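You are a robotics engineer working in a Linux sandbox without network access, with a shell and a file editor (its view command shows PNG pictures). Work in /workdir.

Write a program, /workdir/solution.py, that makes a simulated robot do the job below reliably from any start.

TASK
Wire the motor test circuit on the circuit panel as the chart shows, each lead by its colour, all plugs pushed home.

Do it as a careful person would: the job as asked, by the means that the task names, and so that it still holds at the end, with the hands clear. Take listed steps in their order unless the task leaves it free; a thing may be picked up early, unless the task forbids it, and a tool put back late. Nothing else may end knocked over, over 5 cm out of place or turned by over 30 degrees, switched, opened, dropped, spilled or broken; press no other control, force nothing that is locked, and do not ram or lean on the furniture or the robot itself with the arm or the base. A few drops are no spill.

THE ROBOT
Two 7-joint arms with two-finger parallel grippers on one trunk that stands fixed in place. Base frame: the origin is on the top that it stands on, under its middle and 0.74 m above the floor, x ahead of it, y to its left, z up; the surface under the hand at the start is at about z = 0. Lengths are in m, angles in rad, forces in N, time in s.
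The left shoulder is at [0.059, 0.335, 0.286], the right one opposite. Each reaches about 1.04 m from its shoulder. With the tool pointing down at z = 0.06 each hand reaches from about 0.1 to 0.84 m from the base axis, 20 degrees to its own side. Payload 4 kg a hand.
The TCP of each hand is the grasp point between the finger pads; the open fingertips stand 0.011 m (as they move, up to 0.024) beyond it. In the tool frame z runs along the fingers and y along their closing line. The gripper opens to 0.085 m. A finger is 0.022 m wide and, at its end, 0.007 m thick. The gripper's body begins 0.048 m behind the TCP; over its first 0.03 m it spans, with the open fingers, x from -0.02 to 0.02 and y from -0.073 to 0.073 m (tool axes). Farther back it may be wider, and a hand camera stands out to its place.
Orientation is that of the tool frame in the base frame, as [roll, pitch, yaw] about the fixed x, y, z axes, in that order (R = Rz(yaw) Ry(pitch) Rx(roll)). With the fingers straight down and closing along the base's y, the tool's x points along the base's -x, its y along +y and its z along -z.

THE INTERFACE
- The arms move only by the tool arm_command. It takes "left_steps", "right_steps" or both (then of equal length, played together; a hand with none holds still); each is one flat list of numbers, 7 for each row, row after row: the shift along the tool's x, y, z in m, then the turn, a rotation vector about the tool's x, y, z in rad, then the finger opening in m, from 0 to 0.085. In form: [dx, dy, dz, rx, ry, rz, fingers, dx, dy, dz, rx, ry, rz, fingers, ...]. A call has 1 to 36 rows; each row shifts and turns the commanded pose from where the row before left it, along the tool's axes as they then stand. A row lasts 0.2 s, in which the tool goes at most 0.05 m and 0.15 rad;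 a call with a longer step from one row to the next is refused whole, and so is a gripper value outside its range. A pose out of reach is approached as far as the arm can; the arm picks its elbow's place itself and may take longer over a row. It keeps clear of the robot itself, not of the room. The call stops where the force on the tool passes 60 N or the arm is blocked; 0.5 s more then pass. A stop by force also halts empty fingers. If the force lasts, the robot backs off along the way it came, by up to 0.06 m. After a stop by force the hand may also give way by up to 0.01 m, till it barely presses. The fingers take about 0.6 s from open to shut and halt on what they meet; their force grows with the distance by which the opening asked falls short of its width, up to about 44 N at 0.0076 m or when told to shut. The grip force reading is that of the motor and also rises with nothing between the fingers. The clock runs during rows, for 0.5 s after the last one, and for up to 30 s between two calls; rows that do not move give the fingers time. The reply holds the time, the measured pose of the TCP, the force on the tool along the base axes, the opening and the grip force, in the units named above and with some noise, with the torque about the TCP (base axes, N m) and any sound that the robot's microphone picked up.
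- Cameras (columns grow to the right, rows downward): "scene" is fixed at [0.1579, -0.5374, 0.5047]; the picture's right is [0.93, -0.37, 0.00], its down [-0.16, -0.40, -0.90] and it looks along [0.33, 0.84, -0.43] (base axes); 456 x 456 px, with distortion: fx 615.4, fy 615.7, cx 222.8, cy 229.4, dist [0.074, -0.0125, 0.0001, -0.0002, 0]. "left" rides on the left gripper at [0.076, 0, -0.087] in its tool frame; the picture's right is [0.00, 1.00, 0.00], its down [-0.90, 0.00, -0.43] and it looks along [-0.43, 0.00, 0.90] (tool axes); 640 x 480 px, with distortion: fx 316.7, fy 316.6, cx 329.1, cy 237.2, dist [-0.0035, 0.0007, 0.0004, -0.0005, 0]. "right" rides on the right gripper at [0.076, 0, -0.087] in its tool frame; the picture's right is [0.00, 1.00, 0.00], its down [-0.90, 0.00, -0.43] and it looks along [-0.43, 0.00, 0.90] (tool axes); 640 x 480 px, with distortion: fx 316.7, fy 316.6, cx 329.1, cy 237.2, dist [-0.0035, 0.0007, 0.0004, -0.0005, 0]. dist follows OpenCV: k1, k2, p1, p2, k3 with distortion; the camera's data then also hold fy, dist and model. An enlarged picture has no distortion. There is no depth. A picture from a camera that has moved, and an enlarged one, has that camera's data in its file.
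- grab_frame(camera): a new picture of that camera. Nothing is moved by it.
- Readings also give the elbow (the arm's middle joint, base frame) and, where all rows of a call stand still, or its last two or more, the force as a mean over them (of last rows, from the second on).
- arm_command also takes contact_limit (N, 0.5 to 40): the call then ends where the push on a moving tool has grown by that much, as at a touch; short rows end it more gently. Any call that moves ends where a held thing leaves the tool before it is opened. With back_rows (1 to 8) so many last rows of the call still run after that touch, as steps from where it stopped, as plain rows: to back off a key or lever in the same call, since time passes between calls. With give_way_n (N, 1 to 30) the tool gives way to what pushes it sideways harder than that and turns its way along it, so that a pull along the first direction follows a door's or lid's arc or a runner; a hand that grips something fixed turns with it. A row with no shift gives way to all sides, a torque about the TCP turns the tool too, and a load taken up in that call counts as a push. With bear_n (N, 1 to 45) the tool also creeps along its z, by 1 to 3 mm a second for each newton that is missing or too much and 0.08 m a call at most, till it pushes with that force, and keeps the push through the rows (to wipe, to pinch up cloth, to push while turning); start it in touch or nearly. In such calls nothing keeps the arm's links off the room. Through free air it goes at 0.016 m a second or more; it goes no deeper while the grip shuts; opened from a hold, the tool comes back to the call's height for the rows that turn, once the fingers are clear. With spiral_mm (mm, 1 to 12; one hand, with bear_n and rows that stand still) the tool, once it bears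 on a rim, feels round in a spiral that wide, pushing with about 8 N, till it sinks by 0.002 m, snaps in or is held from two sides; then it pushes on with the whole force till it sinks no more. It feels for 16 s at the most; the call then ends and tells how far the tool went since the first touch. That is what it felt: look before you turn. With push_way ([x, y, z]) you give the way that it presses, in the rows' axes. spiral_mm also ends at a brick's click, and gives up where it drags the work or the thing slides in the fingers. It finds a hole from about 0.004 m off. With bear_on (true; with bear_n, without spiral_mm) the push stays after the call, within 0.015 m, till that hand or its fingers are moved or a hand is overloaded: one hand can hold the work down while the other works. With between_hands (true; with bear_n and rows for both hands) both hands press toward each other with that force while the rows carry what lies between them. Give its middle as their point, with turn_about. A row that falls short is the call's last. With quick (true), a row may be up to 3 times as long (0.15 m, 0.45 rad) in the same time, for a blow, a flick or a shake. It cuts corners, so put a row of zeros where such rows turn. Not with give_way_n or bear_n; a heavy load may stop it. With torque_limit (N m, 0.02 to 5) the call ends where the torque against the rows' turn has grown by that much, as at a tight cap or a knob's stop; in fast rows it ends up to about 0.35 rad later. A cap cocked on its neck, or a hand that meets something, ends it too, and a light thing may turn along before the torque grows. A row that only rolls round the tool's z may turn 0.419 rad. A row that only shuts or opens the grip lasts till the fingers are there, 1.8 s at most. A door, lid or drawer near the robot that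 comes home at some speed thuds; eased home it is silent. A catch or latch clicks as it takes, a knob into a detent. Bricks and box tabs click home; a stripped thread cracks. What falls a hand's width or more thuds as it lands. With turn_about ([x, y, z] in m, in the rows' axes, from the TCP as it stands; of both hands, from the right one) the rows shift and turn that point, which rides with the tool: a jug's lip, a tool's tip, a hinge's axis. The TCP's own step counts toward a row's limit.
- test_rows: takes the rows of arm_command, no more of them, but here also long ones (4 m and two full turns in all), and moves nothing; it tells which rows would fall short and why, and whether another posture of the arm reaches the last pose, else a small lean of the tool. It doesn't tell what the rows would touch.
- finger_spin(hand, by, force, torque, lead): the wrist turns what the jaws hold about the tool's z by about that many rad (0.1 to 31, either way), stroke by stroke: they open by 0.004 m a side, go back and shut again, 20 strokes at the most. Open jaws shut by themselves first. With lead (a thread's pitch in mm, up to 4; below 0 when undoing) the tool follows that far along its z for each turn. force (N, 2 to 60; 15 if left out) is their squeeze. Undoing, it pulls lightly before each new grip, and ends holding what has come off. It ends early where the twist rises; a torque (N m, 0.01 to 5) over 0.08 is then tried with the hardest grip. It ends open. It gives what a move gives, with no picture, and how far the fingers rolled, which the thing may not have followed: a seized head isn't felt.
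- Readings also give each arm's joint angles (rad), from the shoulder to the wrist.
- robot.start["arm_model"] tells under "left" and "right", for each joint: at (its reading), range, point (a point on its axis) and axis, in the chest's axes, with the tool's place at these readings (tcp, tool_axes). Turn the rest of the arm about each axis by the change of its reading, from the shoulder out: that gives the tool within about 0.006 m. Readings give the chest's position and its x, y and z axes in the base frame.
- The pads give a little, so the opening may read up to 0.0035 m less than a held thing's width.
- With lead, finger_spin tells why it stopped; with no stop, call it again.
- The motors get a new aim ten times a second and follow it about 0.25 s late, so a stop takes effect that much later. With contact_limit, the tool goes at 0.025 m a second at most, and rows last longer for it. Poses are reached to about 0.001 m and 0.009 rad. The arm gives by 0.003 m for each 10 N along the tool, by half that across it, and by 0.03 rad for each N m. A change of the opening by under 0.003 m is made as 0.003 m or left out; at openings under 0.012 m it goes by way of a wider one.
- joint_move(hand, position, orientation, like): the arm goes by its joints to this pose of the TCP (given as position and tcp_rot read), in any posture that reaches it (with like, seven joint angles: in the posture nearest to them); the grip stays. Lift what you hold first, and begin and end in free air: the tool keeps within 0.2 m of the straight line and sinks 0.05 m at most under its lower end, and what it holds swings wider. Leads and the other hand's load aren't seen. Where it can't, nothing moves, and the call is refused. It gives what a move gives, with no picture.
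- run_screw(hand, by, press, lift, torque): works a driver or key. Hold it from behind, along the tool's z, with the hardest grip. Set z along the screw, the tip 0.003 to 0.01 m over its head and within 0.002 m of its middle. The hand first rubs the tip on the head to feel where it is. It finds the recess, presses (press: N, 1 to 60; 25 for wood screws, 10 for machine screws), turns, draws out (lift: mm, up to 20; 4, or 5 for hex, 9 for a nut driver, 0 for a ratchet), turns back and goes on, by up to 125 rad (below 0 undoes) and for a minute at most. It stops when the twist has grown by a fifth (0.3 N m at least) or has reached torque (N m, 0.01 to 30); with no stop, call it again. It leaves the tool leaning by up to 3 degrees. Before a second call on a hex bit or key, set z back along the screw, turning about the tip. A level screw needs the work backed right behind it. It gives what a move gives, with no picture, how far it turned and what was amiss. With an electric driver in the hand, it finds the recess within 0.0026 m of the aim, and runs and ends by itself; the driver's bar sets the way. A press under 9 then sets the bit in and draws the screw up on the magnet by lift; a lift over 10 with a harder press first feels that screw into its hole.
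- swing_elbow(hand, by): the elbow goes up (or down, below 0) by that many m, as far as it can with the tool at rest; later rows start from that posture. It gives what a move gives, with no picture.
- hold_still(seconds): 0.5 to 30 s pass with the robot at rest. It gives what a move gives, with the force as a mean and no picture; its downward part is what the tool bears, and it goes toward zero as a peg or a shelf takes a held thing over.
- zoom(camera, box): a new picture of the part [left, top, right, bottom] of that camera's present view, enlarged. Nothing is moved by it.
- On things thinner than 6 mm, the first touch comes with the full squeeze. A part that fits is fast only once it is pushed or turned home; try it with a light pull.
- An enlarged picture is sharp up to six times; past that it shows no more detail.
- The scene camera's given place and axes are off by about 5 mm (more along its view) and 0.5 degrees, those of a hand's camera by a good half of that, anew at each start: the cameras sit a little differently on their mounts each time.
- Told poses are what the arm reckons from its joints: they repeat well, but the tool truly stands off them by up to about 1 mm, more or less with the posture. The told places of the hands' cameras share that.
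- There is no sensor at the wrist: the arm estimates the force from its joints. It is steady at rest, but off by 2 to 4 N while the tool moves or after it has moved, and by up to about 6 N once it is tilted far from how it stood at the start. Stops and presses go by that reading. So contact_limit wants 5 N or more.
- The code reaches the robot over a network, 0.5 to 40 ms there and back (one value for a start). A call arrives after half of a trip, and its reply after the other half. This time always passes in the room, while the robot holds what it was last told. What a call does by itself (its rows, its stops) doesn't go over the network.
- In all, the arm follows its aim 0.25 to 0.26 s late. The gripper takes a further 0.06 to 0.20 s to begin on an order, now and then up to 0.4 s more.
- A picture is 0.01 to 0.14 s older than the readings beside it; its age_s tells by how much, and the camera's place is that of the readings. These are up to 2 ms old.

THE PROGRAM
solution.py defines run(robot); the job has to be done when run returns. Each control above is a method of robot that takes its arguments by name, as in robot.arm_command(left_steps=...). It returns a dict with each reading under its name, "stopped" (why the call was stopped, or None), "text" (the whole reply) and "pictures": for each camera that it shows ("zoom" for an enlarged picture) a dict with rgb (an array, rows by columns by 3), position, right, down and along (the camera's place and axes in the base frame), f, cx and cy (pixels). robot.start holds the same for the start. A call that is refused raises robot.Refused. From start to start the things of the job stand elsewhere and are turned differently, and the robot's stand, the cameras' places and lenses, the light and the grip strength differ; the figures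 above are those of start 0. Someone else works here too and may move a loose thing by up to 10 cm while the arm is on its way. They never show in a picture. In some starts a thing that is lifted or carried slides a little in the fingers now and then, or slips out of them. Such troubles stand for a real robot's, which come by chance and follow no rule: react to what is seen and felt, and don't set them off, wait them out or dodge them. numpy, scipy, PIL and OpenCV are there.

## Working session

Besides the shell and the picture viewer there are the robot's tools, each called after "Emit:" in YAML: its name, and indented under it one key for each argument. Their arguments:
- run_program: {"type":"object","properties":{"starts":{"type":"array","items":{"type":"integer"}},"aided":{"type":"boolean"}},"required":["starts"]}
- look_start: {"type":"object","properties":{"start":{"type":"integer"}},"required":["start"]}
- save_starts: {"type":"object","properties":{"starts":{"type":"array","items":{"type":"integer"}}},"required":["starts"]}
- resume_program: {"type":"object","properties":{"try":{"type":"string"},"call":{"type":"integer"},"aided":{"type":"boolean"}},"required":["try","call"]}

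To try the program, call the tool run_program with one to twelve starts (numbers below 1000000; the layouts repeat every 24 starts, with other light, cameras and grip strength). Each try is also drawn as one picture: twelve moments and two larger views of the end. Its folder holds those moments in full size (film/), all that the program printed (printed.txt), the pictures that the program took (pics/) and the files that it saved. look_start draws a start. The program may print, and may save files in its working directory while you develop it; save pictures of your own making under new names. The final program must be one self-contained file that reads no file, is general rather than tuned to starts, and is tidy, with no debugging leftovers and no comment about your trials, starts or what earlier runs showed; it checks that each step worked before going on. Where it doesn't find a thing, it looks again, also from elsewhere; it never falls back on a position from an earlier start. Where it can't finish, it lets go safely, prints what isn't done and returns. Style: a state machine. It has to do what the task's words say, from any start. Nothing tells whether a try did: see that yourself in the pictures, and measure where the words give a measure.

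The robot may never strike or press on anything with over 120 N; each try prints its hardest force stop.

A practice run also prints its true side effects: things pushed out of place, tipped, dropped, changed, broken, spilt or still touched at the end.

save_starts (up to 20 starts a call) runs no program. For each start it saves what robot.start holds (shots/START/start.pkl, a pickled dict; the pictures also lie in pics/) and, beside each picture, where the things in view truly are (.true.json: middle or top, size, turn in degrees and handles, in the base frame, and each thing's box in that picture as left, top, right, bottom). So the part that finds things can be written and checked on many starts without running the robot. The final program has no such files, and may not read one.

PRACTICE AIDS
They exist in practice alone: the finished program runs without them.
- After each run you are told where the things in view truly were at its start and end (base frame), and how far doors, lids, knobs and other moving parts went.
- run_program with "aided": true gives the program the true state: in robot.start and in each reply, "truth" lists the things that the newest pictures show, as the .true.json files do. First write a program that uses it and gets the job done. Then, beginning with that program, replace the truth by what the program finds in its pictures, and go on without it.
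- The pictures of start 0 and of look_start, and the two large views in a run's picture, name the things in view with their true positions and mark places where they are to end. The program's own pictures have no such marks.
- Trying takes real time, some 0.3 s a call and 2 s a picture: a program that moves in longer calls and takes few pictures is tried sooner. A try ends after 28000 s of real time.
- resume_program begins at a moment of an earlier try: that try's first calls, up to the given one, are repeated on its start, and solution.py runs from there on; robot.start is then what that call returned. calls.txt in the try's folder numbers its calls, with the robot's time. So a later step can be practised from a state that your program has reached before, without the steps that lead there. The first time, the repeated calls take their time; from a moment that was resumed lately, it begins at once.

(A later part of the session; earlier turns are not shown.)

```bash
cd /workdir; cat src/c_vision.py
```

```text
# ---------------------------------------------------------------- pictures

# Hue, half the range of hue, and saturation of each lead.
COLOURS = {"red": (2, 19, 0.62), "yellow": (46, 19, 0.68), "green": (134, 22, 0.5), "blue": (222, 17, 0.6)}
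# From this focal length on, the gloss on a plug is larger than the picture's blur.
CLOSE_UP = 1000


class Camera:
    """A camera at one place, and the boxes that hide things from it."""

    def __init__(self, pose, screens, focus=317.0, middle=(329, 237), size=(640, 480)):
        self.pose, self.screens = pose, screens
        self.focus, self.middle, self.size = focus, np.array(middle), np.array(size)

    @property
    def eye(self):
        return self.pose[:3, 3]

    def project(self, points):
        seen = (points - self.eye) @ self.pose[:3, :3]
        return self.middle + self.focus * seen[..., :2] / np.maximum(seen[..., 2:], MM)

    def at_height(self, pixels, height):
        flat = (pixels - self.middle) / self.focus
        ray = np.concatenate([flat, np.ones_like(flat[..., :1])], -1) @ self.pose[:3, :3].T
        return self.eye + ray * (height - self.eye[2]) / np.minimum(ray[..., 2:], -0.01)

    def pixel_size(self, point):
        return np.maximum((point - self.eye) @ self.pose[:3, 2], 0.02) / self.focus

    def shows(self, points):
        """Which of the points are in the picture and not hidden."""
        pixels = self.project(points)
        seen = ((pixels > 1) & (pixels < self.size - 2)).all(-1)
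        for pose, boxes in self.screens:
            eye = place(inverse(pose), self.eye)
            rays = place(inverse(pose), points) - eye + 1e-9
            for low, high in boxes - eye:
                if (low > 0).any() or (high < 0).any():
                    a, b = low / rays, high / rays
                    enter, leave = np.minimum(a, b).max(-1), np.maximum(a, b).min(-1)
                    seen &= (enter > leave) | (enter > 1) | (leave < 0)
        return seen


class View(Camera):
    """A picture from the camera that sits at mount on a tool."""

    def __init__(self, picture, tool, mount, screens):
        self.rgb, self.tool = picture["rgb"].astype(np.float32), tool
        super().__init__(tool @ mount, screens, picture["f"], (picture["cx"], picture["cy"]),
                         self.rgb.shape[1::-1])
        self.whiteness = self.rgb.min(-1)
        self.tints = {}

    def sample(self, image, points):
        """The image's values at rows and columns of points; zero outside the picture."""
        return cv2.remap(image, self.project(points).astype(np.float32), None, cv2.INTER_LINEAR)

    def in_sight(self):
        """For each pixel, whether it looks past the grippers."""
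        pixels = np.stack(np.meshgrid(*(np.arange(2, n, 5.0) for n in self.size)), -1)
        flat = (pixels - self.middle) / self.focus
        points = place(self.pose, 0.2 * np.concatenate([flat, np.ones_like(flat[..., :1])], -1))
        return cv2.resize(self.shows(points).astype(np.float32), tuple(self.size))

    def tint(self, colour, blur=1.0):
        """For each pixel, from 0 to 1, how much it has of a lead's colour."""
        blur = round(max(blur, 0.4), 1)
        if colour not in self.tints:
            hue, width, full = COLOURS[colour]
            smooth = cv2.GaussianBlur(self.rgb, (0, 0), 0.7)
            h, s, v = cv2.split(cv2.cvtColor(smooth, cv2.COLOR_RGB2HSV))
            gate = np.exp(-np.square(np.square(((h - hue + 180) % 360 - 180) / width)))
            full *= 0.55 if self.focus > CLOSE_UP else 1
            self.tints[colour] = np.clip((s * v / (v + 5) - 0.12) / (full - 0.12), 0, 1) * gate
        if (colour, blur) not in self.tints:
            self.tints[colour, blur] = cv2.GaussianBlur(self.tints[colour], (0, 0), blur)
        return self.tints[colour, blur]


def grid(xs, ys):
    x, y = np.meshgrid(xs, ys)
    return np.stack([x, y, np.zeros_like(x)], -1)


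# ---------------------------------------------------------------- walls, panel and chart

def find_wall(view, facings, offsets, span):
    """The straight foot of a wall as (normal, offset), or None.

    It lies across one of the azimuths facings, within offsets, and is looked for within span.
    """
    distances = np.arange(*offsets, 0.003)
    points = grid(distances, np.arange(*span, 0.006))
    bare = view.in_sight() - 2 * sum(view.tint(colour, 2) for colour in COLOURS)
    best = 0.035, None
    for facing in facings:
        line = place(on_table(0, 0, np.radians(facing)), points)
        shade = np.log(view.sample(view.rgb, line) + 5)
        seen = view.sample(bare, line) > 0.6
        step, seen = shade[:, 4:] - shade[:, :-4], seen[:, 4:] & seen[:, :-4]
        usable = seen.sum(0) > 18
        if usable.any():
            step = np.nanmedian(np.where(seen[..., None], step, np.nan)[:, usable], axis=0)
            strength = np.abs(step.mean(1)) + 4 * step.std(1)
            if strength.max() > best[0]:
                best = strength.max(), (heading(facing), distances[1:-3][usable][strength.argmax()])
    return best[1]


class Pattern:
    """The light and dark places of a flat face that is fixed to a thing on the table."""

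    STEP = 0.003

    def __init__(self, face, low, high, marks):
        self.face = face
        self.points = grid(*(np.arange(a, b, self.STEP) for a, b in zip(low, high)))
        fine = grid(*(np.arange(3 * n) * MM + a - MM for a, n in zip(low, self.points.shape[1::-1])))
        shade = np.full(fine.shape[:2], 0.62, np.float32)
        for x, y, half_x, half_y, value in marks:
            shade[(np.abs(fine[..., 0] - x) < half_x) & (np.abs(fine[..., 1] - y) < half_y)] = value
        shade = cv2.resize(shade, self.points.shape[1::-1], interpolation=cv2.INTER_AREA)
        self.detail = self.detail_of(shade, np.ones_like(shade))

    @staticmethod
    def detail_of(shade, seen):
        sharp, soft = (cv2.GaussianBlur(shade * seen, (0, 0), blur)
                       / (cv2.GaussianBlur(seen, (0, 0), blur) + 1e-6) for blur in (0.9, 6))
        return (sharp / (soft + 1e-6) - 1) * seen

    def search(self, view, poses, reach):
        """The best match and its pose, sliding within the face by up to reach from each pose."""
        low, high = self.points[0, 0, :2] - reach, self.points[-1, -1, :2] + reach
        points = grid(*(np.arange(a, b + MM, self.STEP) for a, b in zip(low, high)))
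        blur = 0.4 * self.STEP / view.pixel_size(poses[len(poses) // 2][:3, 3])
        image = np.dstack([cv2.GaussianBlur(view.whiteness, (0, 0), max(blur, 0.5)), view.in_sight()])
        best = -1, None
        for pose in poses:
            shade, seen = cv2.split(view.sample(image, place(pose @ self.face, points)))
            detail = self.detail_of(shade, (seen > 0.99).astype(np.float32))
            detail += 0.01 * np.resize(np.float32([1, -1, 0]), detail.shape)
            match = cv2.matchTemplate(detail, self.detail, cv2.TM_CCOEFF_NORMED)
            row, column = np.unravel_index(match.argmax(), match.shape)
            if match.max() > best[0]:
                slide = self.face[:3, :3] @ (points[row, column] - self.points[0, 0])
                best = match.max(), pose @ motion(slide * (1, 1, 0))
        return best


def drawing_marks(middle, scale):
    """The sockets and the names under them, as they stand on the panel and on the chart."""
    marks = [(x, y, 0.0066, 0.0066, 0.6 if "SWITCH" in name else 0.3) for name, (x, y, _) in SOCKETS.items()]
    marks += [(x, (0.012, -0.080)[index // 3], 0.0045 * len(part), 0.005, 0.65)
              for index, (part, (x, *_)) in enumerate(zip(PARTS, PART_PLACES))]
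    return [(middle[0] + scale * x, middle[1] + scale * y, scale * a, scale * b, value)
            for x, y, a, b, value in marks]


PANEL_PATTERN = Pattern(PANEL_FACE, -PANEL_HALF - 0.008, PANEL_HALF + 0.008, [
    (0, 0, *PANEL_HALF, 0.4), (0, 0, *PANEL_HALF - 0.003, 1), *drawing_marks((0, 0), 1),
    *((*part, 0.3) for part in PART_PLACES), (*PART_PLACES[4] - (0, 0, 0.003, 0.003), 1.3)])
CHART_PATTERN = Pattern(CHART_FACE, (-0.21, 0.01), (0.21, 0.255), [
    (0, 0.15, 0.22, 0.15, 1), *drawing_marks(DRAWING_MIDDLE, DRAWING_SCALE),
    *((0.101, y, 0.0064, 0.0224, 0.25) for y in 0.058 + 0.0573 * np.arange(4)),
    *((0.155, y, 0.04, 0.006, 0.65) for y in 0.046 + 0.028 * np.arange(8))])


def find_discs(view, face, middles, radius, reach=0.005):
    """Where the discs that should be near these middles on a face are in the picture; NaN if unsure."""
    step = 0.25 * MM
    count = int((radius + reach) / step) + 9
    patch = grid(*[np.arange(-count, count + 1) * step] * 2)
    out = (np.linalg.norm(patch, axis=-1) - radius) / (0.55 * MM)
    kernel = out * np.exp(-out ** 2 / 2)
    kernel = np.where(kernel > 0, kernel / kernel[kernel > 0].sum(), -kernel / kernel[kernel < 0].sum())
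    ring = np.array([heading(a) for a in range(0, 360, 10)]) * [[[radius - MM]], [[radius + MM]]]
    found = np.full((len(middles), 2), np.nan)
    for index, middle in enumerate(middles):
        if not view.shows(place(face, middle + ring[1])).all():
            continue
        shade = view.sample(view.whiteness, place(face, middle + patch))
        fit = cv2.filter2D(shade, -1, kernel)
        near = np.where(np.linalg.norm(patch, axis=-1) < reach, fit, -np.inf)
        row, column = np.unravel_index(near.argmax(), near.shape)
        spot = middle + patch[row, column]
        for axis, (a, b, c) in enumerate((fit[row, column - 1:column + 2], fit[row - 1:row + 2, column])):
            spot[axis] += step * np.clip((c - a) / (4 * b - 2 * a - 2 * c + 1e-6), -1, 1)
        inner, outer = view.sample(view.whiteness, place(face, spot + ring))
        if (outer - inner).min() > 0.05 * np.median(outer) and outer.min() > 0.7 * np.median(outer):
            found[index] = view.project(place(face, spot))
    return found


def fit_pose(view, pose, points, pixels):
    """The pose on the table that brings a thing's points to these pixels; None if they disagree."""
    good = ~np.isnan(pixels[:, 0])
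    if good.sum() < 3 or np.ptp(points[good], axis=0).max() < 0.05:
        return None
    size = view.pixel_size(pose[:3, 3]) / MM

    def misses(change):
        return size * (view.project(place(pose @ on_table(*change), points[good])) - pixels[good]).ravel()

    fit = least_squares(misses, np.zeros(3), loss="soft_l1", f_scale=0.5, x_scale=0.01)
    return pose @ on_table(*fit.x) if np.median(np.abs(fit.fun)) < 0.9 else None


SOCKET_POINTS = np.array(list(SOCKETS.values()))
DOT_POINTS = DRAWING_MIDDLE + DRAWING_SCALE * SOCKET_POINTS * (1, 1, 0)


def turned(pose, degrees):
    return [pose @ on_table(0, 0, np.radians(each)) for each in degrees]


def search_panel(view, near=None):
    """The panel's rough pose from anywhere on the table or from near a pose, or None."""
    if near is None:
        _, near = PANEL_PATTERN.search(view, turned(on_table(0.3, 0.05, -np.pi / 2), range(-60, 61, 5)),
                                       (0.4, 0.33))
    match, pose = PANEL_PATTERN.search(view, turned(near, np.arange(-3, 3.1, 1)), 0.021)
    return pose if match > 0.4 else None


def panel_collars(view, pose):
    return find_discs(view, pose, SOCKET_POINTS, COLLAR)


def locate_panel(view, last=None):
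    """The panel's exact pose from its sockets, or None."""
    if last is not None:
        pose = fit_pose(view, last, SOCKET_POINTS, panel_collars(view, last))
        if pose is not None:
            return pose
    rough = search_panel(view)
    return None if rough is None else fit_pose(view, rough, SOCKET_POINTS, panel_collars(view, rough))


def search_chart(view):
    """The chart's rough pose, or None."""
    poses = [on_table(0, 0, np.radians(yaw)) @ motion((0, offset, 0))
             for yaw in range(-110, -69, 5) for offset in np.arange(0.34, 0.66, 0.012)]
    _, near = CHART_PATTERN.search(view, poses, (0.45, 0.003))
    poses = [pose @ motion((0, offset, 0)) for pose in turned(near, np.arange(-4, 4.1, 1))
             for offset in np.arange(-0.012, 0.0121, 0.003)]
    match, pose = CHART_PATTERN.search(view, poses, (0.021, 0.003))
    return pose if match > 0.35 else None


def read_chart(view, chart):
    """For each lead's colour the names of its two sockets, or None.

    A socket in use is drawn as a dot of the lead's colour with a light ring round it.
    """
    face = chart @ CHART_FACE
    circle = np.array([heading(a) for a in range(0, 360, 15)])
    spots = grid(*[np.arange(-0.005, 0.0051, 0.0005)] * 2).reshape(-1, 1, 3)
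    tints = {colour: view.tint(colour) for colour in COLOURS}
    wiring = {colour: [] for colour in COLOURS}
    for name, dot in zip(SOCKETS, DOT_POINTS):
        if not view.shows(place(face, dot + 0.007 * circle)).all():
            return None
        core, ring, rim, card = (view.sample(view.whiteness, place(face, dot + spots + radius * circle))
                                 for radius in (0.003, 0.0054, 0.0071, 0.0095))
        best = (card - rim - core).mean(1).argmax()
        if np.median(ring[best] - core[best]) > 0.2 * np.median(card[best]):
            inside = place(face, dot + spots[best] + 0.002 * circle)[None]
            amounts = {colour: view.sample(tint, inside).mean() for colour, tint in tints.items()}
            colour = max(amounts, key=amounts.get)
            if amounts[colour] < 0.4:
                return None
            wiring[colour].append(name)
    return wiring if all(len(ends) == 2 for ends in wiring.values()) else None


def calibrate(sightings, panel):
    """The hands' camera mounts and the panel's pose from (hand, view, collar pixels) sightings.

    Each view may stand a little off its told place. The last result is the typical miss.
    """
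    spreads = np.r_[np.tile(np.repeat([0.004, 0.008], 3), 2), np.ones(3), np.full(3 * len(sightings), 0.7 * MM)]

    def unpack(x):
        mounts = {hand: CAMERA @ motion(*x[6 * i:6 * i + 6].reshape(2, 3)) for i, hand in enumerate(OTHER)}
        return mounts, panel @ on_table(*x[12:15])

    def misses(x):
        mounts, pose = unpack(x)
        out = [x / spreads]
        for (hand, view, pixels), offset in zip(sightings, x[15:].reshape(-1, 3)):
            view.pose, good = shifted(view.tool, offset) @ mounts[hand], ~np.isnan(pixels[:, 0])
            points = place(pose, SOCKET_POINTS[good])
            out.append(((view.project(points) - pixels[good]) * view.pixel_size(points)[:, None]).ravel() / 1e-4)
        return np.concatenate(out)

    fit = least_squares(misses, np.zeros(len(spreads)), loss="soft_l1", f_scale=2, x_scale=0.003)
    return (*unpack(fit.x), 1e-4 * np.median(np.abs(fit.fun[len(spreads):])))
```

```bash
cd /workdir; cat src/d_plugs.py; cat dev.py; cat tmp/ed.py tmp/lib.py tmp/rv.py
```

```text
# ---------------------------------------------------------------- finding plugs

@dataclass
class Plug:
    """The middle of a sleeve's front face, the way its pin points, and how well it matched."""
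    front: np.ndarray
    axis: np.ndarray
    match: float = 1.0

    def at(self, behind):
        return self.front - np.multiply.outer(behind, self.axis)

    @property
    def middle(self):
        return self.at(0.011)

    @property
    def ends(self):
        return self.at(np.array([-PIN, PLUG_BODY]))

    def moved(self, pose):
        return Plug(place(pose, self.front), pose[:3, :3] @ self.axis, self.match)


# A plug's outline as (distance behind the front face, radius), and its front rim as cosines.
PROFILE = MM * np.array([(2, 5.5), (5, 5.5), (8, 5.5), (12, 5.5), (16, 5.5), (20, 5.5), (24, 5.0),
                         (26, 4.6), (29.5, 3.1), (32, 2.9), (35, 2.6), (39, 1.7)])
RIM = np.array([-0.75, -0.65, -0.55, 0.55, 0.65, 0.75])
ON_SLEEVE = np.r_[np.tile(PROFILE[:, 0] < 0.025, 2), np.ones(len(RIM))]
PLUG_MATCH = 0.36


def outline(eye, fronts, axes, reach):
    """For many plugs, points by reach inside and outside their outline, and which of them count."""
    sight = unit(fronts - 0.011 * axes - eye)
    along = (axes * sight).sum(-1, keepdims=True)
    side, onward = unit(np.cross(axes, sight) + 1e-9), unit(axes - along * sight + 1e-9)
    bulge = np.cross(axes, side) * np.where(along < 0, -1, 1)
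    fronts, axes, side, onward, bulge = (each[:, None] for each in (fronts, axes, side, onward, bulge))
    behind, radius = np.tile(PROFILE, (2, 1)).T
    outward = side * np.repeat([1, -1], len(PROFILE))[:, None]
    flank = fronts - behind[:, None] * axes + radius[:, None] * outward
    rim = fronts + SLEEVE / 2 * (RIM[:, None] * side + np.sqrt(1 - RIM ** 2)[:, None] * bulge)
    flank_step = outward * np.minimum(reach, radius)[:, None]
    edge = np.concatenate([flank, rim], 1)
    step = np.concatenate([flank_step, np.broadcast_to(reach * onward, rim.shape)], 1)
    covered = np.sqrt((SLEEVE / 2) ** 2 - radius ** 2 + 1e-12) * np.abs(along)
    clear = (behind < 0.027) | ((behind - 0.023) * np.sqrt(1 - along ** 2) > covered)
    return edge - step, edge + step, np.concatenate([clear, np.ones(rim.shape[:2], bool)], 1)


class Matcher:
    """Tells how well plugs near a given one match each view, at a sharpness in metres.

    The first view is trusted; the others may be out of line with it by a slack.
    """

    def __init__(self, views, colour, near, sharpness, whole=False):
        self.parts = []
        for view in views:
            size = view.pixel_size(near.middle).item()
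            reach = max(sharpness, 1.3 * size)
            inner, _, clear = outline(view.eye, near.front[None], near.axis[None], reach)
            if whole:
                weights = np.full(clear.shape[1], view.shows(near.at(np.array([-0.005, 0.03]))).all())
            else:
                weights = (clear & view.shows(inner))[0]
            if (weights * ON_SLEEVE).sum() > 5:
                skew = np.cross(view.eye - near.middle, views[0].eye - near.middle)
                self.parts.append((view, view.tint(colour, 0.55 * reach / size), reach, weights / weights.sum(),
                                   skew / (np.linalg.norm(skew) + 1e-6)))

    def __call__(self, fronts, axes, slack=0.0):
        scores = []
        for view, tint, reach, weights, skew in self.parts:
            inner, outer, _ = outline(view.eye, fronts + slack * skew, axes, reach)
            inner, outer = view.sample(tint, inner), view.sample(tint, outer)
            scores.append((inner - outer - 0.7 * ON_SLEEVE * (1 - inner)) @ weights)
        return np.array(scores)


def fit_plug(views, colour, plug, stages, bias=None, flat=False):
    """The plug near the given one that matches best; its match is that of the worst view.

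    Each stage is a sharpness with a spread of place and of direction. A flat plug keeps its height.
    """
    slack = 0.0
    for sharpness, shift, turn in stages:
        matcher = Matcher(views, colour, plug, sharpness)
        if not matcher.parts:
            return Plug(plug.front, plug.axis, 0.0)
        ways = frame(plug.middle, plug.axis, UP)[:3, :3].T * [[not flat], [1], [1]]

        def unpack(x):
            axes = unit(plug.axis + x[:, 3:5] @ ways[:2])
            return plug.middle + x[:, :3] @ ways + 0.011 * axes, axes, x[:, 5:]

        def score(x):
            fronts, axes, slacks = unpack(x)
            total = matcher(fronts, axes, slacks).mean(0) - 0.02 * (slacks[:, 0] / 0.003) ** 2
            return total + (bias(fronts, axes) if bias else 0)

        best = climb(score, [0] * 5 + [slack], [shift] * 3 + [turn] * 2 + [0.7 * MM])
        fronts, axes, slacks = unpack(best[None])
        plug, slack = Plug(fronts[0], axes[0], matcher(fronts, axes, slacks).min()), best[5]
    return plug


def refit_plug(views, colour, expected):
    """A plug that should be as expected but may have slid, or None if the views don't show it."""
    def bias(fronts, axes):
        return -np.linalg.norm(fronts - expected.front, axis=1) - 0.1 * (1 - axes @ expected.axis)

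    best = None
    for first in ((), ((0.003, 0.006, 0.35),)):
        plug = fit_plug(views, colour, expected, first + STAGES, bias)
        if best is None or plug.match > best.match + 0.03:
            best = plug
        if best.match > 0.6:
            break
    return best if best.match > PLUG_MATCH else None


def resting(room):
    """A bias toward plugs that lie on the table or the panel, and against those sunk into them."""
    def bias(fronts, axes):
        lift = room.ground_distance(np.stack([fronts, fronts - 0.022 * axes]))
        lift -= SLEEVE / 2 * np.sqrt(1 - np.minimum(axes[:, 2] ** 2, 1))
        return (-0.02 * np.tanh(np.abs(lift) / 0.005) + 20 * np.minimum(lift + MM, 0)).sum(0)
    return bias


def blobs(view, colour):
    """The pixels of patches of a colour that are too thick for a cord."""
    points = grid(np.arange(0.02, 0.76, 0.0015), np.arange(-0.6, 0.82, 0.0015)) + SLEEVE / 2 * UP
    size = view.pixel_size(view.at_height(view.middle, 0)).item()
    flat = view.sample(view.tint(colour, min(0.6 * MM / size, 3)), points)
    flat = cv2.GaussianBlur(cv2.erode(flat, cv2.getStructuringElement(cv2.MORPH_ELLIPSE, (5, 5))), (0, 0), 1.5)
    peaks = (flat > 0.25) & (flat >= cv2.dilate(flat, np.ones((7, 7))))
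    pixels = view.project(points[peaks][np.argsort(-flat[peaks])])
    return pixels[view.shows(view.at_height(pixels, FACE + 0.006))][:24]


def in_stereo(views, plug):
    sights = [view.eye - plug.middle for view in views if view.shows(plug.at(np.array([0, 0.022]))).all()]
    return any(angle_between(a, b) > 12 for a, b in itertools.combinations(sights, 2))


LIES = np.array([heading(a, down) for down in (0, -25, 25, 55) for a in range(0, 360, 15)])
HEIGHTS = SLEEVE / 2 + np.arange(0, 0.076, 0.005)
STAGES = ((0.002, 0.003, 0.15), (0.0007, 0.001, 0.05))


def plug_at(pixel, view, views, colour, room):
    """The plug that explains a blob: one that the views agree on, else one flat on the table."""
    bias = resting(room)
    for used, heights, lies, flat in ((views, HEIGHTS, LIES, False), ([view], HEIGHTS[:1], LIES[:24], True)):
        best = 0.0, None
        axes = np.repeat(lies, 9, axis=0)
        offsets = np.resize([(along, aside) for along in (5, 11, 17) for aside in (-4, 0, 4)], (len(axes), 2))
        offsets = MM * (offsets[:, :1] * axes + offsets[:, 1:] * unit(np.cross(axes, UP)))
        for middle in view.at_height(pixel, heights[:, None]):
            near = Plug(middle + 0.011 * heading(0), heading(0))
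            others = [each for each in used if each is not view and each.shows(middle[None])[0]]
            if room.ground_distance(middle[None])[0] < 0.002 or not view.shows(middle[None])[0]:
                continue
            if not flat and all(each.sample(each.tint(colour), middle[None, None]) < 0.4 for each in others):
                continue
            matcher = Matcher(used, colour, near, 0.0025, whole=True)
            if matcher.parts:
                scores = matcher(middle + offsets, axes).mean(0) + bias(middle + offsets, axes)
                if scores.max() > best[0]:
                    best = scores.max(), Plug(middle + offsets[scores.argmax()], axes[scores.argmax()])
        if best[1]:
            plug = fit_plug(used, colour, best[1], STAGES, bias, flat)
            if plug.match > PLUG_MATCH and (flat or in_stereo(views, plug)):
                plug.match -= 0.2 * flat
                return plug
    return None


def find_plugs(views, colour, room, known=(), near=None):
    """The loose plugs of a colour, the best match first; known ones are left out.

    With near, a plug, only those are looked for that the first view shows close to it.
    """
    found = []
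    for view in views[:1] if near else views:
        for pixel in blobs(view, colour):
            if near and np.linalg.norm(view.at_height(pixel, near.middle[2]) - near.middle) > 0.025:
                continue
            if all(segment_distance(pixel, *view.project(plug.at(np.array([0, 0.03]))))
                   > 0.005 / view.pixel_size(plug.middle) for plug in [*known, *found]):
                found += filter(None, [plug_at(pixel, view, views, colour, room)])
    found.sort(key=lambda plug: -plug.match)
    return [plug for index, plug in enumerate(found)
            if all(np.linalg.norm(plug.middle - other.middle) > 0.009 for other in [*known, *found[:index]])]


# ---- development only
import time as _time, pickle as _pickle
np.set_printoptions(precision=3, suppress=True, linewidth=200)
_truth = {}
def _true_plug(job, colour, plug):
    T = [t for t in _truth.get('t') or [] if t['name'] == colour + ' plug']
    if not T: return ''
    t = min(T, key=lambda t: np.linalg.norm(plug.at(0.0095) - t['centre']))
    return 'err %s tilt %.0f/%s' % (((plug.at(0.0095) - t['centre']) * 1000).round(1), np.degrees(np.arcsin(abs(plug.axis[2]))), t.get('tilt'))
class _Spy:
    def __init__(s, robot): s.r = robot; s.n = 0; s.start = robot.start; s.Refused = robot.Refused
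    def __getattr__(s, k):
        f = getattr(s.r, k)
        def g(**kw):
            s.n += 1; r = f(**kw)
            if r.get('truth') is not None: _truth['t'] = r['truth']
            if r.get('stopped') or 'heard' in r.get('text', '') or 'bear_n' in kw:
                t = r['text']; _log('  #%d %s: %s %s' % (s.n, k, (r.get('stopped') or '')[:60], [l[:70] for l in t.split('\n') if 'heard' in l or 'since' in l]))
            return r
        return g
_lines = []
def _log(*a):
    _lines.append(' '.join(str(x) for x in a)); open('log.txt', 'a').write(_lines[-1] + '\n')
_print = print
def print(*a):
    _log('>>', *a)
    if not str(a[0]).startswith('chart') and ' plug is in ' not in str(a[0]): _print(*a)
def _wrap(name):
    f = getattr(Job, name)
    def g(self, *a):
        rig = self.rig; t0 = _time.process_time()
        _log('%s #%d t=%.0f' % (name.upper(), rig.robot.n, rig.reading['t']))
        _pickle.dump({k: v for k, v in self.__dict__.items() if k not in ('rig', 'planner', 'views')} | dict(mount=rig.mount, opening=rig.opening, state=name, reading={k: v for k, v in rig.reading.items() if k != 'pictures'}) if 0 else _state(self, name), open('state_%d.pkl' % rig.robot.n, 'wb'))
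        try: return f(self, *a)
        finally:
            if name == 'watch' and self.errand:
                e = self.errand; _log('  ', e.colour, e.socket, e.plug.front, 'az %.0f el %.0f m %.2f' % (azimuth(e.plug.axis), np.degrees(np.arcsin(e.plug.axis[2])), e.plug.match), tuple(e.pinch.__dict__.values()), e.direct, {c[0]: len(p) for c, p in self.loose.items()})
            if _time.process_time() - t0 > 6: _log('   cpu %.0f' % (_time.process_time() - t0))
    g.__name__ = name; setattr(Job, name, g)
def _flat(x):
    if isinstance(x, (Plug, Pinch, Errand, Room)): return ('@', type(x).__name__, {k: _flat(v) for k, v in x.__dict__.items()})
    if isinstance(x, dict): return {k: _flat(v) for k, v in x.items()}
    if isinstance(x, list): return [_flat(v) for v in x]
    if isinstance(x, tuple): return tuple(_flat(v) for v in x)
    return x
def _unflat(x):
    if isinstance(x, tuple) and len(x) == 3 and isinstance(x[0], str) and x[0] == '@': return globals()[x[1]](**{k: _unflat(v) for k, v in x[2].items()})
    if isinstance(x, dict): return {k: _unflat(v) for k, v in x.items()}
    if isinstance(x, list): return [_unflat(v) for v in x]
    if isinstance(x, tuple): return tuple(_unflat(v) for v in x)
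    return x
def _state(job, name):
    rig = job.rig
    return _flat(dict(job={k: v for k, v in job.__dict__.items() if k not in ('rig', 'planner', 'views')}, mount=rig.mount, opening=rig.opening, state=name, n=rig.robot.n, model=rig.robot.start['arm_model'], reading={k: v for k, v in rig.reading.items() if k not in ('pictures', 'truth')}))
for _n in 'survey calibrate read watch pick hand_over insert lay_down recover inspect'.split(): _wrap(_n)
def _after(cls, name, say):
    f = getattr(cls, name) if cls else globals()[name]
    def g(*a, **k):
        r = f(*a, **k); say(r, *a); return r
    setattr(cls, name, g) if cls else globals().__setitem__(name, g)
_mh = Job.measure_held
def _measure(self, first):
    b = self.held; p = _mh(self, first); h = self.held
    _log('   held', (h.front * 1000).round(1)[::2], 'ang %.0f' % np.degrees(np.arctan2(h.axis[0], h.axis[2])), 'moved', ((h.front - b.front) * 1000).round(1)[::2], '%.0f' % angle_between(h.axis, b.axis), 'm %.2f' % p.match, 'w %.1f' % (self.rig.width(self.holder) * 1000), _true_plug(self, self.errand.colour, p)); return p
Job.measure_held = _measure
_after(None, 'calibrate', lambda r, *a: _log('   cal rms %.2f' % r[2], [int(np.isfinite(p).sum() // 2) for _, _, p in a[0]]))
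_after(Job, 'push_home', lambda r, s, c: _log('   home', r, 'cam %.0f' % c, ((place(s.rig.pose(s.holder), s.held.front) - s.room.socket(s.errand.socket)) * 1000).round(1), 'F', s.rig.force(s.holder)))
_after(Rig, 'take_view', lambda r, s, h, *a: r or _log('   no view', h))
_after(Rig, 'make_room', lambda r, s, h, *a: _log('   make room', h))
_after(Planner, 'meeting', lambda r, s, g, *a: r and g.pose[2, 3] > 0 and s.rig.opening[g.hand] == 0 and _log('   meet', r.path[-1][:3, 3], tuple(r.takeover.__dict__.values())))
_look = Rig.look
def _look2(self, hand, *a):
    v = _look(self, hand, *a)
    _pickle.dump(dict(hand=hand, tool=v.tool, mount=self.mount[hand], screens=v.screens, f=v.focus, cx=v.middle[0], cy=v.middle[1], truth=_truth.get('t')), open('view_%d.pkl' % self.robot.n, 'wb')); return v
Rig.look = _look2
def run(robot):
    job = Job(_Spy(robot))
    try: job.run()
    finally: _print('t=%.0f calls=%d' % (job.rig.reading['t'], job.rig.robot.n))
def edit(f,*pairs):
    f=__import__('glob').glob('/workdir/src/'+f+'*')[0] if len(f)==1 else f
    s=open(f).read()
    for a,b in zip(pairs[::2],pairs[1::2]):
        if isinstance(a,tuple):
            i=s.index(a[0]); j=s.index(a[1],i) if a[1] else len(s); s=s[:i]+b+s[j:]
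        else:
            assert s.count(a)==1,(f,a,s.count(a)); s=s.replace(a,b)
    open(f,'w').write(s)
import pickle,sys,json,time,glob,os,re
exec('\n\n'.join(open(f).read() for f in sorted(glob.glob('/workdir/src/*.py'))))
np.set_printoptions(precision=3,suppress=True,linewidth=200)
_d=open('/workdir/dev.py').read(); exec(_d[_d.index('def _unflat'):_d.index('def _state')])
def rundir(r): return glob.glob(f'/workdir/runs/{r.split(":")[0]}_start{r.split(":")[1]}')[0]
def numbers(r,kind='view'): return sorted(int(re.findall(r'(\d+)\.pkl',f)[0]) for f in glob.glob(rundir(r)+f'/{kind}_*.pkl'))
def load_view(r,n):
    d=rundir(r); v=pickle.load(open(f'{d}/view_{n}.pkl','rb'))
    if 'jpg' in v: v['rgb']=cv2.imdecode(v['jpg'],1)
    else:
        pics=sorted(glob.glob(d+'/pics/*_zoom.png'),key=lambda f:int(os.path.basename(f).split('_')[0]))
        v['rgb']=cv2.imread(pics[numbers(r).index(n)])[...,::-1]
    V=View(v,v['tool'],v['mount'],v['screens']); V.truth=v['truth']; V.hand=v['hand']; V.n=n; return V
def load_state(r,n): return _unflat(pickle.load(open(f'{rundir(r)}/state_{n}.pkl','rb')))
def load_job(r,n):
    s=load_state(r,n)
    class R:
        class Refused(Exception): pass
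        start=dict(s['reading'],arm_model=s['model'])
    job=Job(R); job.__dict__.update(s['job']); job.rig.room=job.planner.room=job.room; job.rig.mount=s['mount']; job.rig.opening=s['opening']; return job
def draw(V,plugs=(),mask=False):
    im=np.ascontiguousarray(V.rgb[...,::-1].astype(np.uint8))
    for p in plugs:
        if p is None: continue
        a,b,c=outline(V.eye,p.front[None],p.axis[None],1e-4); ok=(c&V.shows(a))[0]
        for q,o in zip(V.project(a[0]),ok): cv2.circle(im,tuple(int(x) for x in q),3,(255,0,255) if o else (255,255,255),-1 if o else 1)
        cv2.circle(im,tuple(int(x) for x in V.project(p.at(-PIN))),4,(0,255,255),1)
    cv2.putText(im,f'{V.n}{V.hand[0]}',(4,28),0,1,(255,0,255),2); return im
def sheet(ims,cols=4,scale=0.6,name='a'):
    ims=[cv2.resize(i,(int(640*scale),int(480*scale)),interpolation=cv2.INTER_AREA) for i in ims]
    while len(ims)%cols: ims.append(np.zeros_like(ims[0]))
    cv2.imwrite(f'/workdir/tmp/{name}.png',np.vstack([np.hstack(ims[i:i+cols]) for i in range(0,len(ims),cols)]))
exec(open('/workdir/tmp/lib.py').read())
# rv.py cols scale run:start a-b c ... [run:start ...]
ims=[]
for a in sys.argv[3:]:
    if ':' in a: r=a; continue
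    lo,hi=(a.split('-')*2)[:2]
    ims+=[draw(load_view(r,n)) for n in numbers(r) if int(lo)<=n<=int(hi)]
sheet(ims,int(sys.argv[1]),float(sys.argv[2]))
```

```bash
cd /workdir; cat src/e_rig.py
```

```text
# ---------------------------------------------------------------- moving

class Rig:
    """The robot's controls, with checks, and paths that keep clear of the room."""

    def __init__(self, robot, room):
        self.robot, self.room, self.reading = robot, room, robot.start
        x, _, z = np.array(self.reading["chest axes"])
        chest = frame(self.reading["chest position"], z, x)
        self.arms = {hand: Arm(self.reading["arm_model"][hand], chest) for hand in OTHER}
        self.opening = {hand: min(self.width(hand), 0.085) for hand in OTHER}
        self.mount = {hand: CAMERA for hand in OTHER}
        self.caution = 0.02
        self.snapped = False

    def pose(self, hand):
        pose = motion(self.reading[f"{hand}_position"])
        pose[:3, :3] = Rotation.from_euler("xyz", self.reading[f"{hand}_tcp_rot"]).as_matrix()
        return pose

    def width(self, hand):
        return self.reading[f"{hand}_gripper_width"]

    def force(self, hand):
        return np.array(self.reading[f"{hand}_force"])

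    def stance(self, hand):
        joints = np.array(self.reading[f"{hand}_joint angles"])
        tool, points, _ = self.arms[hand].forward(joints)
        return Stance(hand, joints, self.pose(hand), Arm.skeleton(tool, points))

    def command(self, hand, steps, **options):
        """Play rows of six numbers with the hand's opening; gives the reason of a stop."""
        for first in range(0, len(steps), 36):
            rows = [float(v) for step in steps[first:first + 36] for v in (*step, self.opening[hand])]
            try:
                self.reading = self.robot.arm_command(**{f"{hand}_steps": rows}, **options)
            except self.robot.Refused as refusal:
                raise Trouble(f"the {hand} hand's move was refused: {refusal}") from refusal
            self.snapped |= any(line.startswith("heard") and "snap" in line
                                for line in self.reading["text"].splitlines())
            if self.reading["stopped"]:
                return self.reading["stopped"]
        return None

    def play(self, hand, poses, **options):
        """Lead the tool through these poses; gives the reason of a stop."""
        chain = [self.pose(hand), *poses, poses[-1]]
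        steps = [inverse(a) @ b for a, b in zip(chain, chain[1:])]
        return self.command(hand, [(*s[:3, 3], *turn_of(s[:3, :3])) for s in steps], **options)

    def move(self, hand, poses, **options):
        """Play a path that has to be followed to its end; a blocked arm goes back a little."""
        path = [self.pose(hand), *poses]
        stopped = self.play(hand, poses, **options)
        misses = [gap(self.pose(hand), pose) @ np.array([1, 0.2]) for pose in path]
        if stopped and "blocked" in stopped:
            self.caution += 0.015
            self.play(hand, chain(self.pose(hand), *path[max(np.argmin(misses) - 1, 0)::-1][:4]))
        elif not stopped and 0.004 < misses[-1] < 0.02:
            stopped = self.play(hand, poses[-1:], **options)
        distance, angle = gap(self.pose(hand), poses[-1])
        if stopped or distance > 0.006 or angle > 0.05:
            raise Trouble(f"the {hand} hand did not arrive ({stopped or 'it fell short'})")

    def line(self, hand, target, pace=0.04, **options):
        self.move(hand, sweep(self.pose(hand), target, pace), **options)

    def trim(self, hand, target):
        """Take out what is left of the way to a pose that has to be exact."""
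        distance, angle = gap(self.pose(hand), target)
        if distance > 0.5 * MM or angle > 0.008:
            self.line(hand, target, 0.01)

    def go(self, hand, target):
        """Travel through free air."""
        found = self.route(self.stance(hand), target, self.stance(OTHER[hand]))
        if not found:
            self.raise_elbow(hand)
            found = self.route(self.stance(hand), target, self.stance(OTHER[hand]))
        if not found:
            raise Trouble(f"the {hand} hand has no free way")
        self.move(hand, found[0])

    def grip(self, hand, opening):
        self.opening[hand] = opening
        self.command(hand, [np.zeros(6)] * 2)

    def raise_elbow(self, hand):
        """Undo the elbow's drift to the side, as far as there is room."""
        stance = self.stance(hand)
        skeletons = self.arms[hand].swing(stance.joints)
        if len(skeletons):
            free = self.link_clearance(skeletons, self.stance(OTHER[hand])) > 0.01
            rise = skeletons[np.logical_and.accumulate(free), 7, 2] - stance.skeleton[7, 2]
            if len(rise) and rise[-1] > 0.012:
                try:
                    self.reading = self.robot.swing_elbow(hand=hand, by=float(rise[-1]))
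                except self.robot.Refused:
                    return

    def screens(self, hand, pose):
        """All that can hide a thing from a hand's camera when its tool has this pose."""
        other = self.stance(OTHER[hand])
        return [(pose, gripper_boxes(self.width(hand) + 0.003)), *other.screens(),
                (other.pose, gripper_boxes(self.width(other.hand) + 0.003)), *self.room.screens()]

    def look(self, hand, points=None, margin=0.0):
        """A picture from a hand's camera, enlarged to the part that shows these points."""
        box, pose = np.array([0, 0, 640, 480]), self.pose(hand)
        if points is not None:
            camera = Camera(pose @ self.mount[hand], [])
            pixels, reach = camera.project(points), margin / camera.pixel_size(points)[:, None]
            low, high = np.clip([(pixels - reach).min(0), (pixels + reach).max(0)], 0, box[2:])
            size = box[2:] * max(((high - low) / box[2:]).max(), 1 / 6)
            low = np.clip((low + high - size) / 2, 0, box[2:] - size)
            box = np.r_[low, low + size]
        reply = self.robot.zoom(camera=hand, box=[int(round(edge)) for edge in box])
        return View(reply["pictures"]["zoom"], pose, self.mount[hand], self.screens(hand, pose))

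    def take_view(self, hand, points, sight, distance, top=None):
        """Bring a hand's camera to where it shows most of the points, seen about along sight.

        With top, a direction, the picture's top should lie that way. Tells whether it got there.
        """
        middle, stance, other = points.mean(0), self.stance(hand), self.stance(OTHER[hand])
        ways = frame(middle, sight, heading(0))[:3, :3]
        options = []
        for (side, off), scale, spin in itertools.product(
                [(0, 0), *itertools.product(range(0, 360, 60), (15, 30))], (1, 0.85, 1.2), range(0, 360, 30)):
            along = ways @ heading(side, off - 90)
            camera = frame(middle - scale * distance * along, along, ways @ heading(spin))
            pose = camera @ motion(turn=(-0.28, 0, 0)) @ inverse(CAMERA)
            way, turn = gap(stance.pose, pose)
            cost = off / 60 + abs(scale - 1) + way + 0.15 * turn
            options.append((cost + (0 if top is None else angle_between(pose[:3, 0], top) / 60), pose))
        costs, poses = map(np.array, zip(*options))
        fit = self.arms[hand].within_reach(poses)
        fit[fit] = self.clearance(poses[fit], other, 0.11) > 0 if fit.any() else False
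        queue = sorted((cost, index, False) for index, cost in enumerate(costs) if fit[index])
        for _ in range(400):
            if not queue:
                break
            cost, index, rated = heapq.heappop(queue)
            if not rated:
                shown = Camera(poses[index] @ CAMERA, self.screens(hand, poses[index])).shows(points).mean()
                if shown > 0.4:
                    heapq.heappush(queue, (cost + 6 * (1 - shown), index, True))
            elif found := self.route(stance, poses[index], other):
                self.move(hand, found[0])
                return True
        return False

    def way_out(self, hand, point):
        """The path that takes an idle hand well away from a point and the stance at its end, or None."""
        stance, other = self.stance(hand), self.stance(OTHER[hand])
        side = self.arms[hand].points[1][1]
        poses = np.array([
            frame((x, side * share, z), heading(0, 90 - tilt), heading(yaw, 1))
            for x, share, z, tilt, yaw in itertools.product(
                (0.2, 0.28, 0.36, 0.44, 0.52), (0.4, 0.8, 1.0, 1.3, 1.6), (0.22, 0.32, 0.42), (-15, 0),
                range(0, 360, 90))])
        poses = poses[self.arms[hand].within_reach(poses)]
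        poses = poses[self.clearance(poses, other, 0.11) > 0]
        for pose in sorted(poses, key=lambda pose: gap(stance.pose, pose) @ np.array([0.2, 0.03])
                           - min(np.linalg.norm((pose[:3, 3] - point) * (1, 1, 0.4)), 0.45))[:120]:
            if found := self.route(stance, pose, other):
                return found
        return None

    def make_room(self, hand, point):
        if found := self.way_out(hand, point):
            self.move(hand, found[0])

    def back_off(self, hand):
        """Draw a hand back from whatever it is near, and up."""
        for _ in range(2):
            stance, other = self.stance(hand), self.stance(OTHER[hand])
            back, height = -stance.pose[:3, 2], stance.pose[2, 3]
            if height > 0.145 and np.linalg.norm(stance.pose[:3, 3] - other.pose[:3, 3]) > 0.12:
                return
            rise = max(0.16 - height, 0.04)
            for shift in (rise * back, rise * UP, rise * UP + 0.05 * heading(0), rise * UP - 0.05 * heading(0)):
                poses = sweep(stance.pose, shifted(stance.pose, shift), 0.02)
                if self.trace(stance, poses, other):
                    self.play(hand, poses)
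                    break

    def clearance(self, poses, other, floor):
        """For each pose, how far the gripper is from coming too near anything.

        It has to stay floor above the table; with no floor it may all but touch the
        table, the panel and the other gripper.
        """
        poses = np.array(poses)
        points = np.vstack([FINGER_POINTS, HAND_POINTS]) @ poses[:, :3, :3].transpose(0, 2, 1)
        points += poses[:, None, :3, 3]
        is_finger = np.arange(points.shape[1]) < len(FINGER_POINTS)
        room = self.room
        free = np.minimum(room.side_distance(points) - np.where(is_finger, 0.008, 0.014),
                          room.ground_distance(points) - np.where(is_finger, 0.0005, 0.008))
        for arm in self.arms.values():
            free = np.minimum(free, segment_distance(points, arm.points[1] * (1, 1, 0), arm.points[1]) - 0.08)
        if floor:
            free = np.minimum(free, points[..., 2] - floor)
        free = free.min(1)
        if other is not None:
            near = np.linalg.norm(poses[:, None, :3, 3] - other.skeleton, axis=-1).min(1) < 0.36
            if near.any():
                points = points[near]
                links = cdist(points.reshape(-1, 3), other.skeleton) - LINK_RADII - 0.015
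                body = box_distance(place(inverse(other.pose), points), HAND_BOXES[FINGER_BOXES:])
                free[near] = np.min([free[near], links.reshape(len(points), -1).min(1),
                                     body.min(1) - (0.02 if floor else 0.002)], axis=0)
        return free

    def link_clearance(self, skeletons, other):
        """For each skeleton, how far the arm is from coming too near anything."""
        links = skeletons[:, 2:]
        free = np.minimum(self.room.side_distance(links), self.room.ground_distance(links)) - self.caution
        if other is not None:
            reach = np.linalg.norm(links[:, :, None] - other.skeleton, axis=-1) - LINK_RADII
            body = box_distance(place(inverse(other.pose), links), HAND_BOXES)
            free = np.min([free, reach.min(-1) - 0.015, body - 0.012], axis=0)
        return (free - LINK_RADII[2:]).min(1)

    def trace(self, stance, poses, other, floor=None):
        """How the arm stands after these poses, or None if it can't follow them safely."""
        def too_near(free):
            return free[-1] < 0 or free.min() < min(free[0] - MM, 0)

        arm = self.arms[stance.hand]
        if not arm.within_reach(np.array(poses[1:] or poses)).all():
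            return None
        if too_near(self.clearance([stance.pose, *poses], other, floor)):
            return None
        if not (followed := arm.follow(stance.joints, poses)):
            return None
        joints, skeletons = followed
        if too_near(self.link_clearance(np.concatenate([stance.skeleton[None], skeletons]), other)):
            return None
        return Stance(stance.hand, joints, poses[-1], skeletons[-1])

    def route(self, stance, target, other, leash=None):
        """A path through free air and the stance at its end, or None.

        With a leash, a point and a length, the tool stays so near to that point.
        """
        start = stance.pose
        floor = min(0.11, start[2, 3] - 0.05, target[2, 3] - 0.05)
        if not self.arms[stance.hand].within_reach(target) or self.clearance([target], other, floor) < 0:
            return None
        outward = unit((start[:3, 3] + target[:3, 3] - 2 * self.arms[stance.hand].points[1]) * (1, 1, 0))
        aside = unit(self.arms[stance.hand].points[1] * (0, 1, 0))
        detours = (0 * UP, 0.08 * UP, 0.05 * UP + 0.08 * outward, 0.05 * UP - 0.08 * outward,
                   0.05 * UP - 0.1 * aside, 0.05 * UP + 0.1 * aside)
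        for long_way in (False, True):
            rough = sweep(start, target, 0.04, long_way)[::-3][::-1]
            ending = self.arms[stance.hand].follow(stance.joints, rough, strict=False)
            if not ending or self.link_clearance(ending[1][-1:], other) < -0.005:
                continue
            for detour in detours:
                poses = sweep(start, target, 0.032 if detour.any() else 0.04, long_way)
                if detour.any():
                    bulge = np.minimum(1.3 * np.sin(np.linspace(0, np.pi, len(poses) + 1)[1:]), 1)
                    poses = [shifted(pose, share * detour) for pose, share in zip(poses, bulge)]
                places = np.array([start, *poses])[:, :3, 3]
                if np.linalg.norm(np.diff(places, axis=0), axis=1).max() > 0.049:
                    continue
                if leash:
                    reach = np.linalg.norm(places - leash[0], axis=1)
                    if reach.max() > max(leash[1], reach[0], reach[-1]) + MM:
                        continue
                if end := self.trace(stance, poses, other, floor):
                    return poses, end
        return None
```

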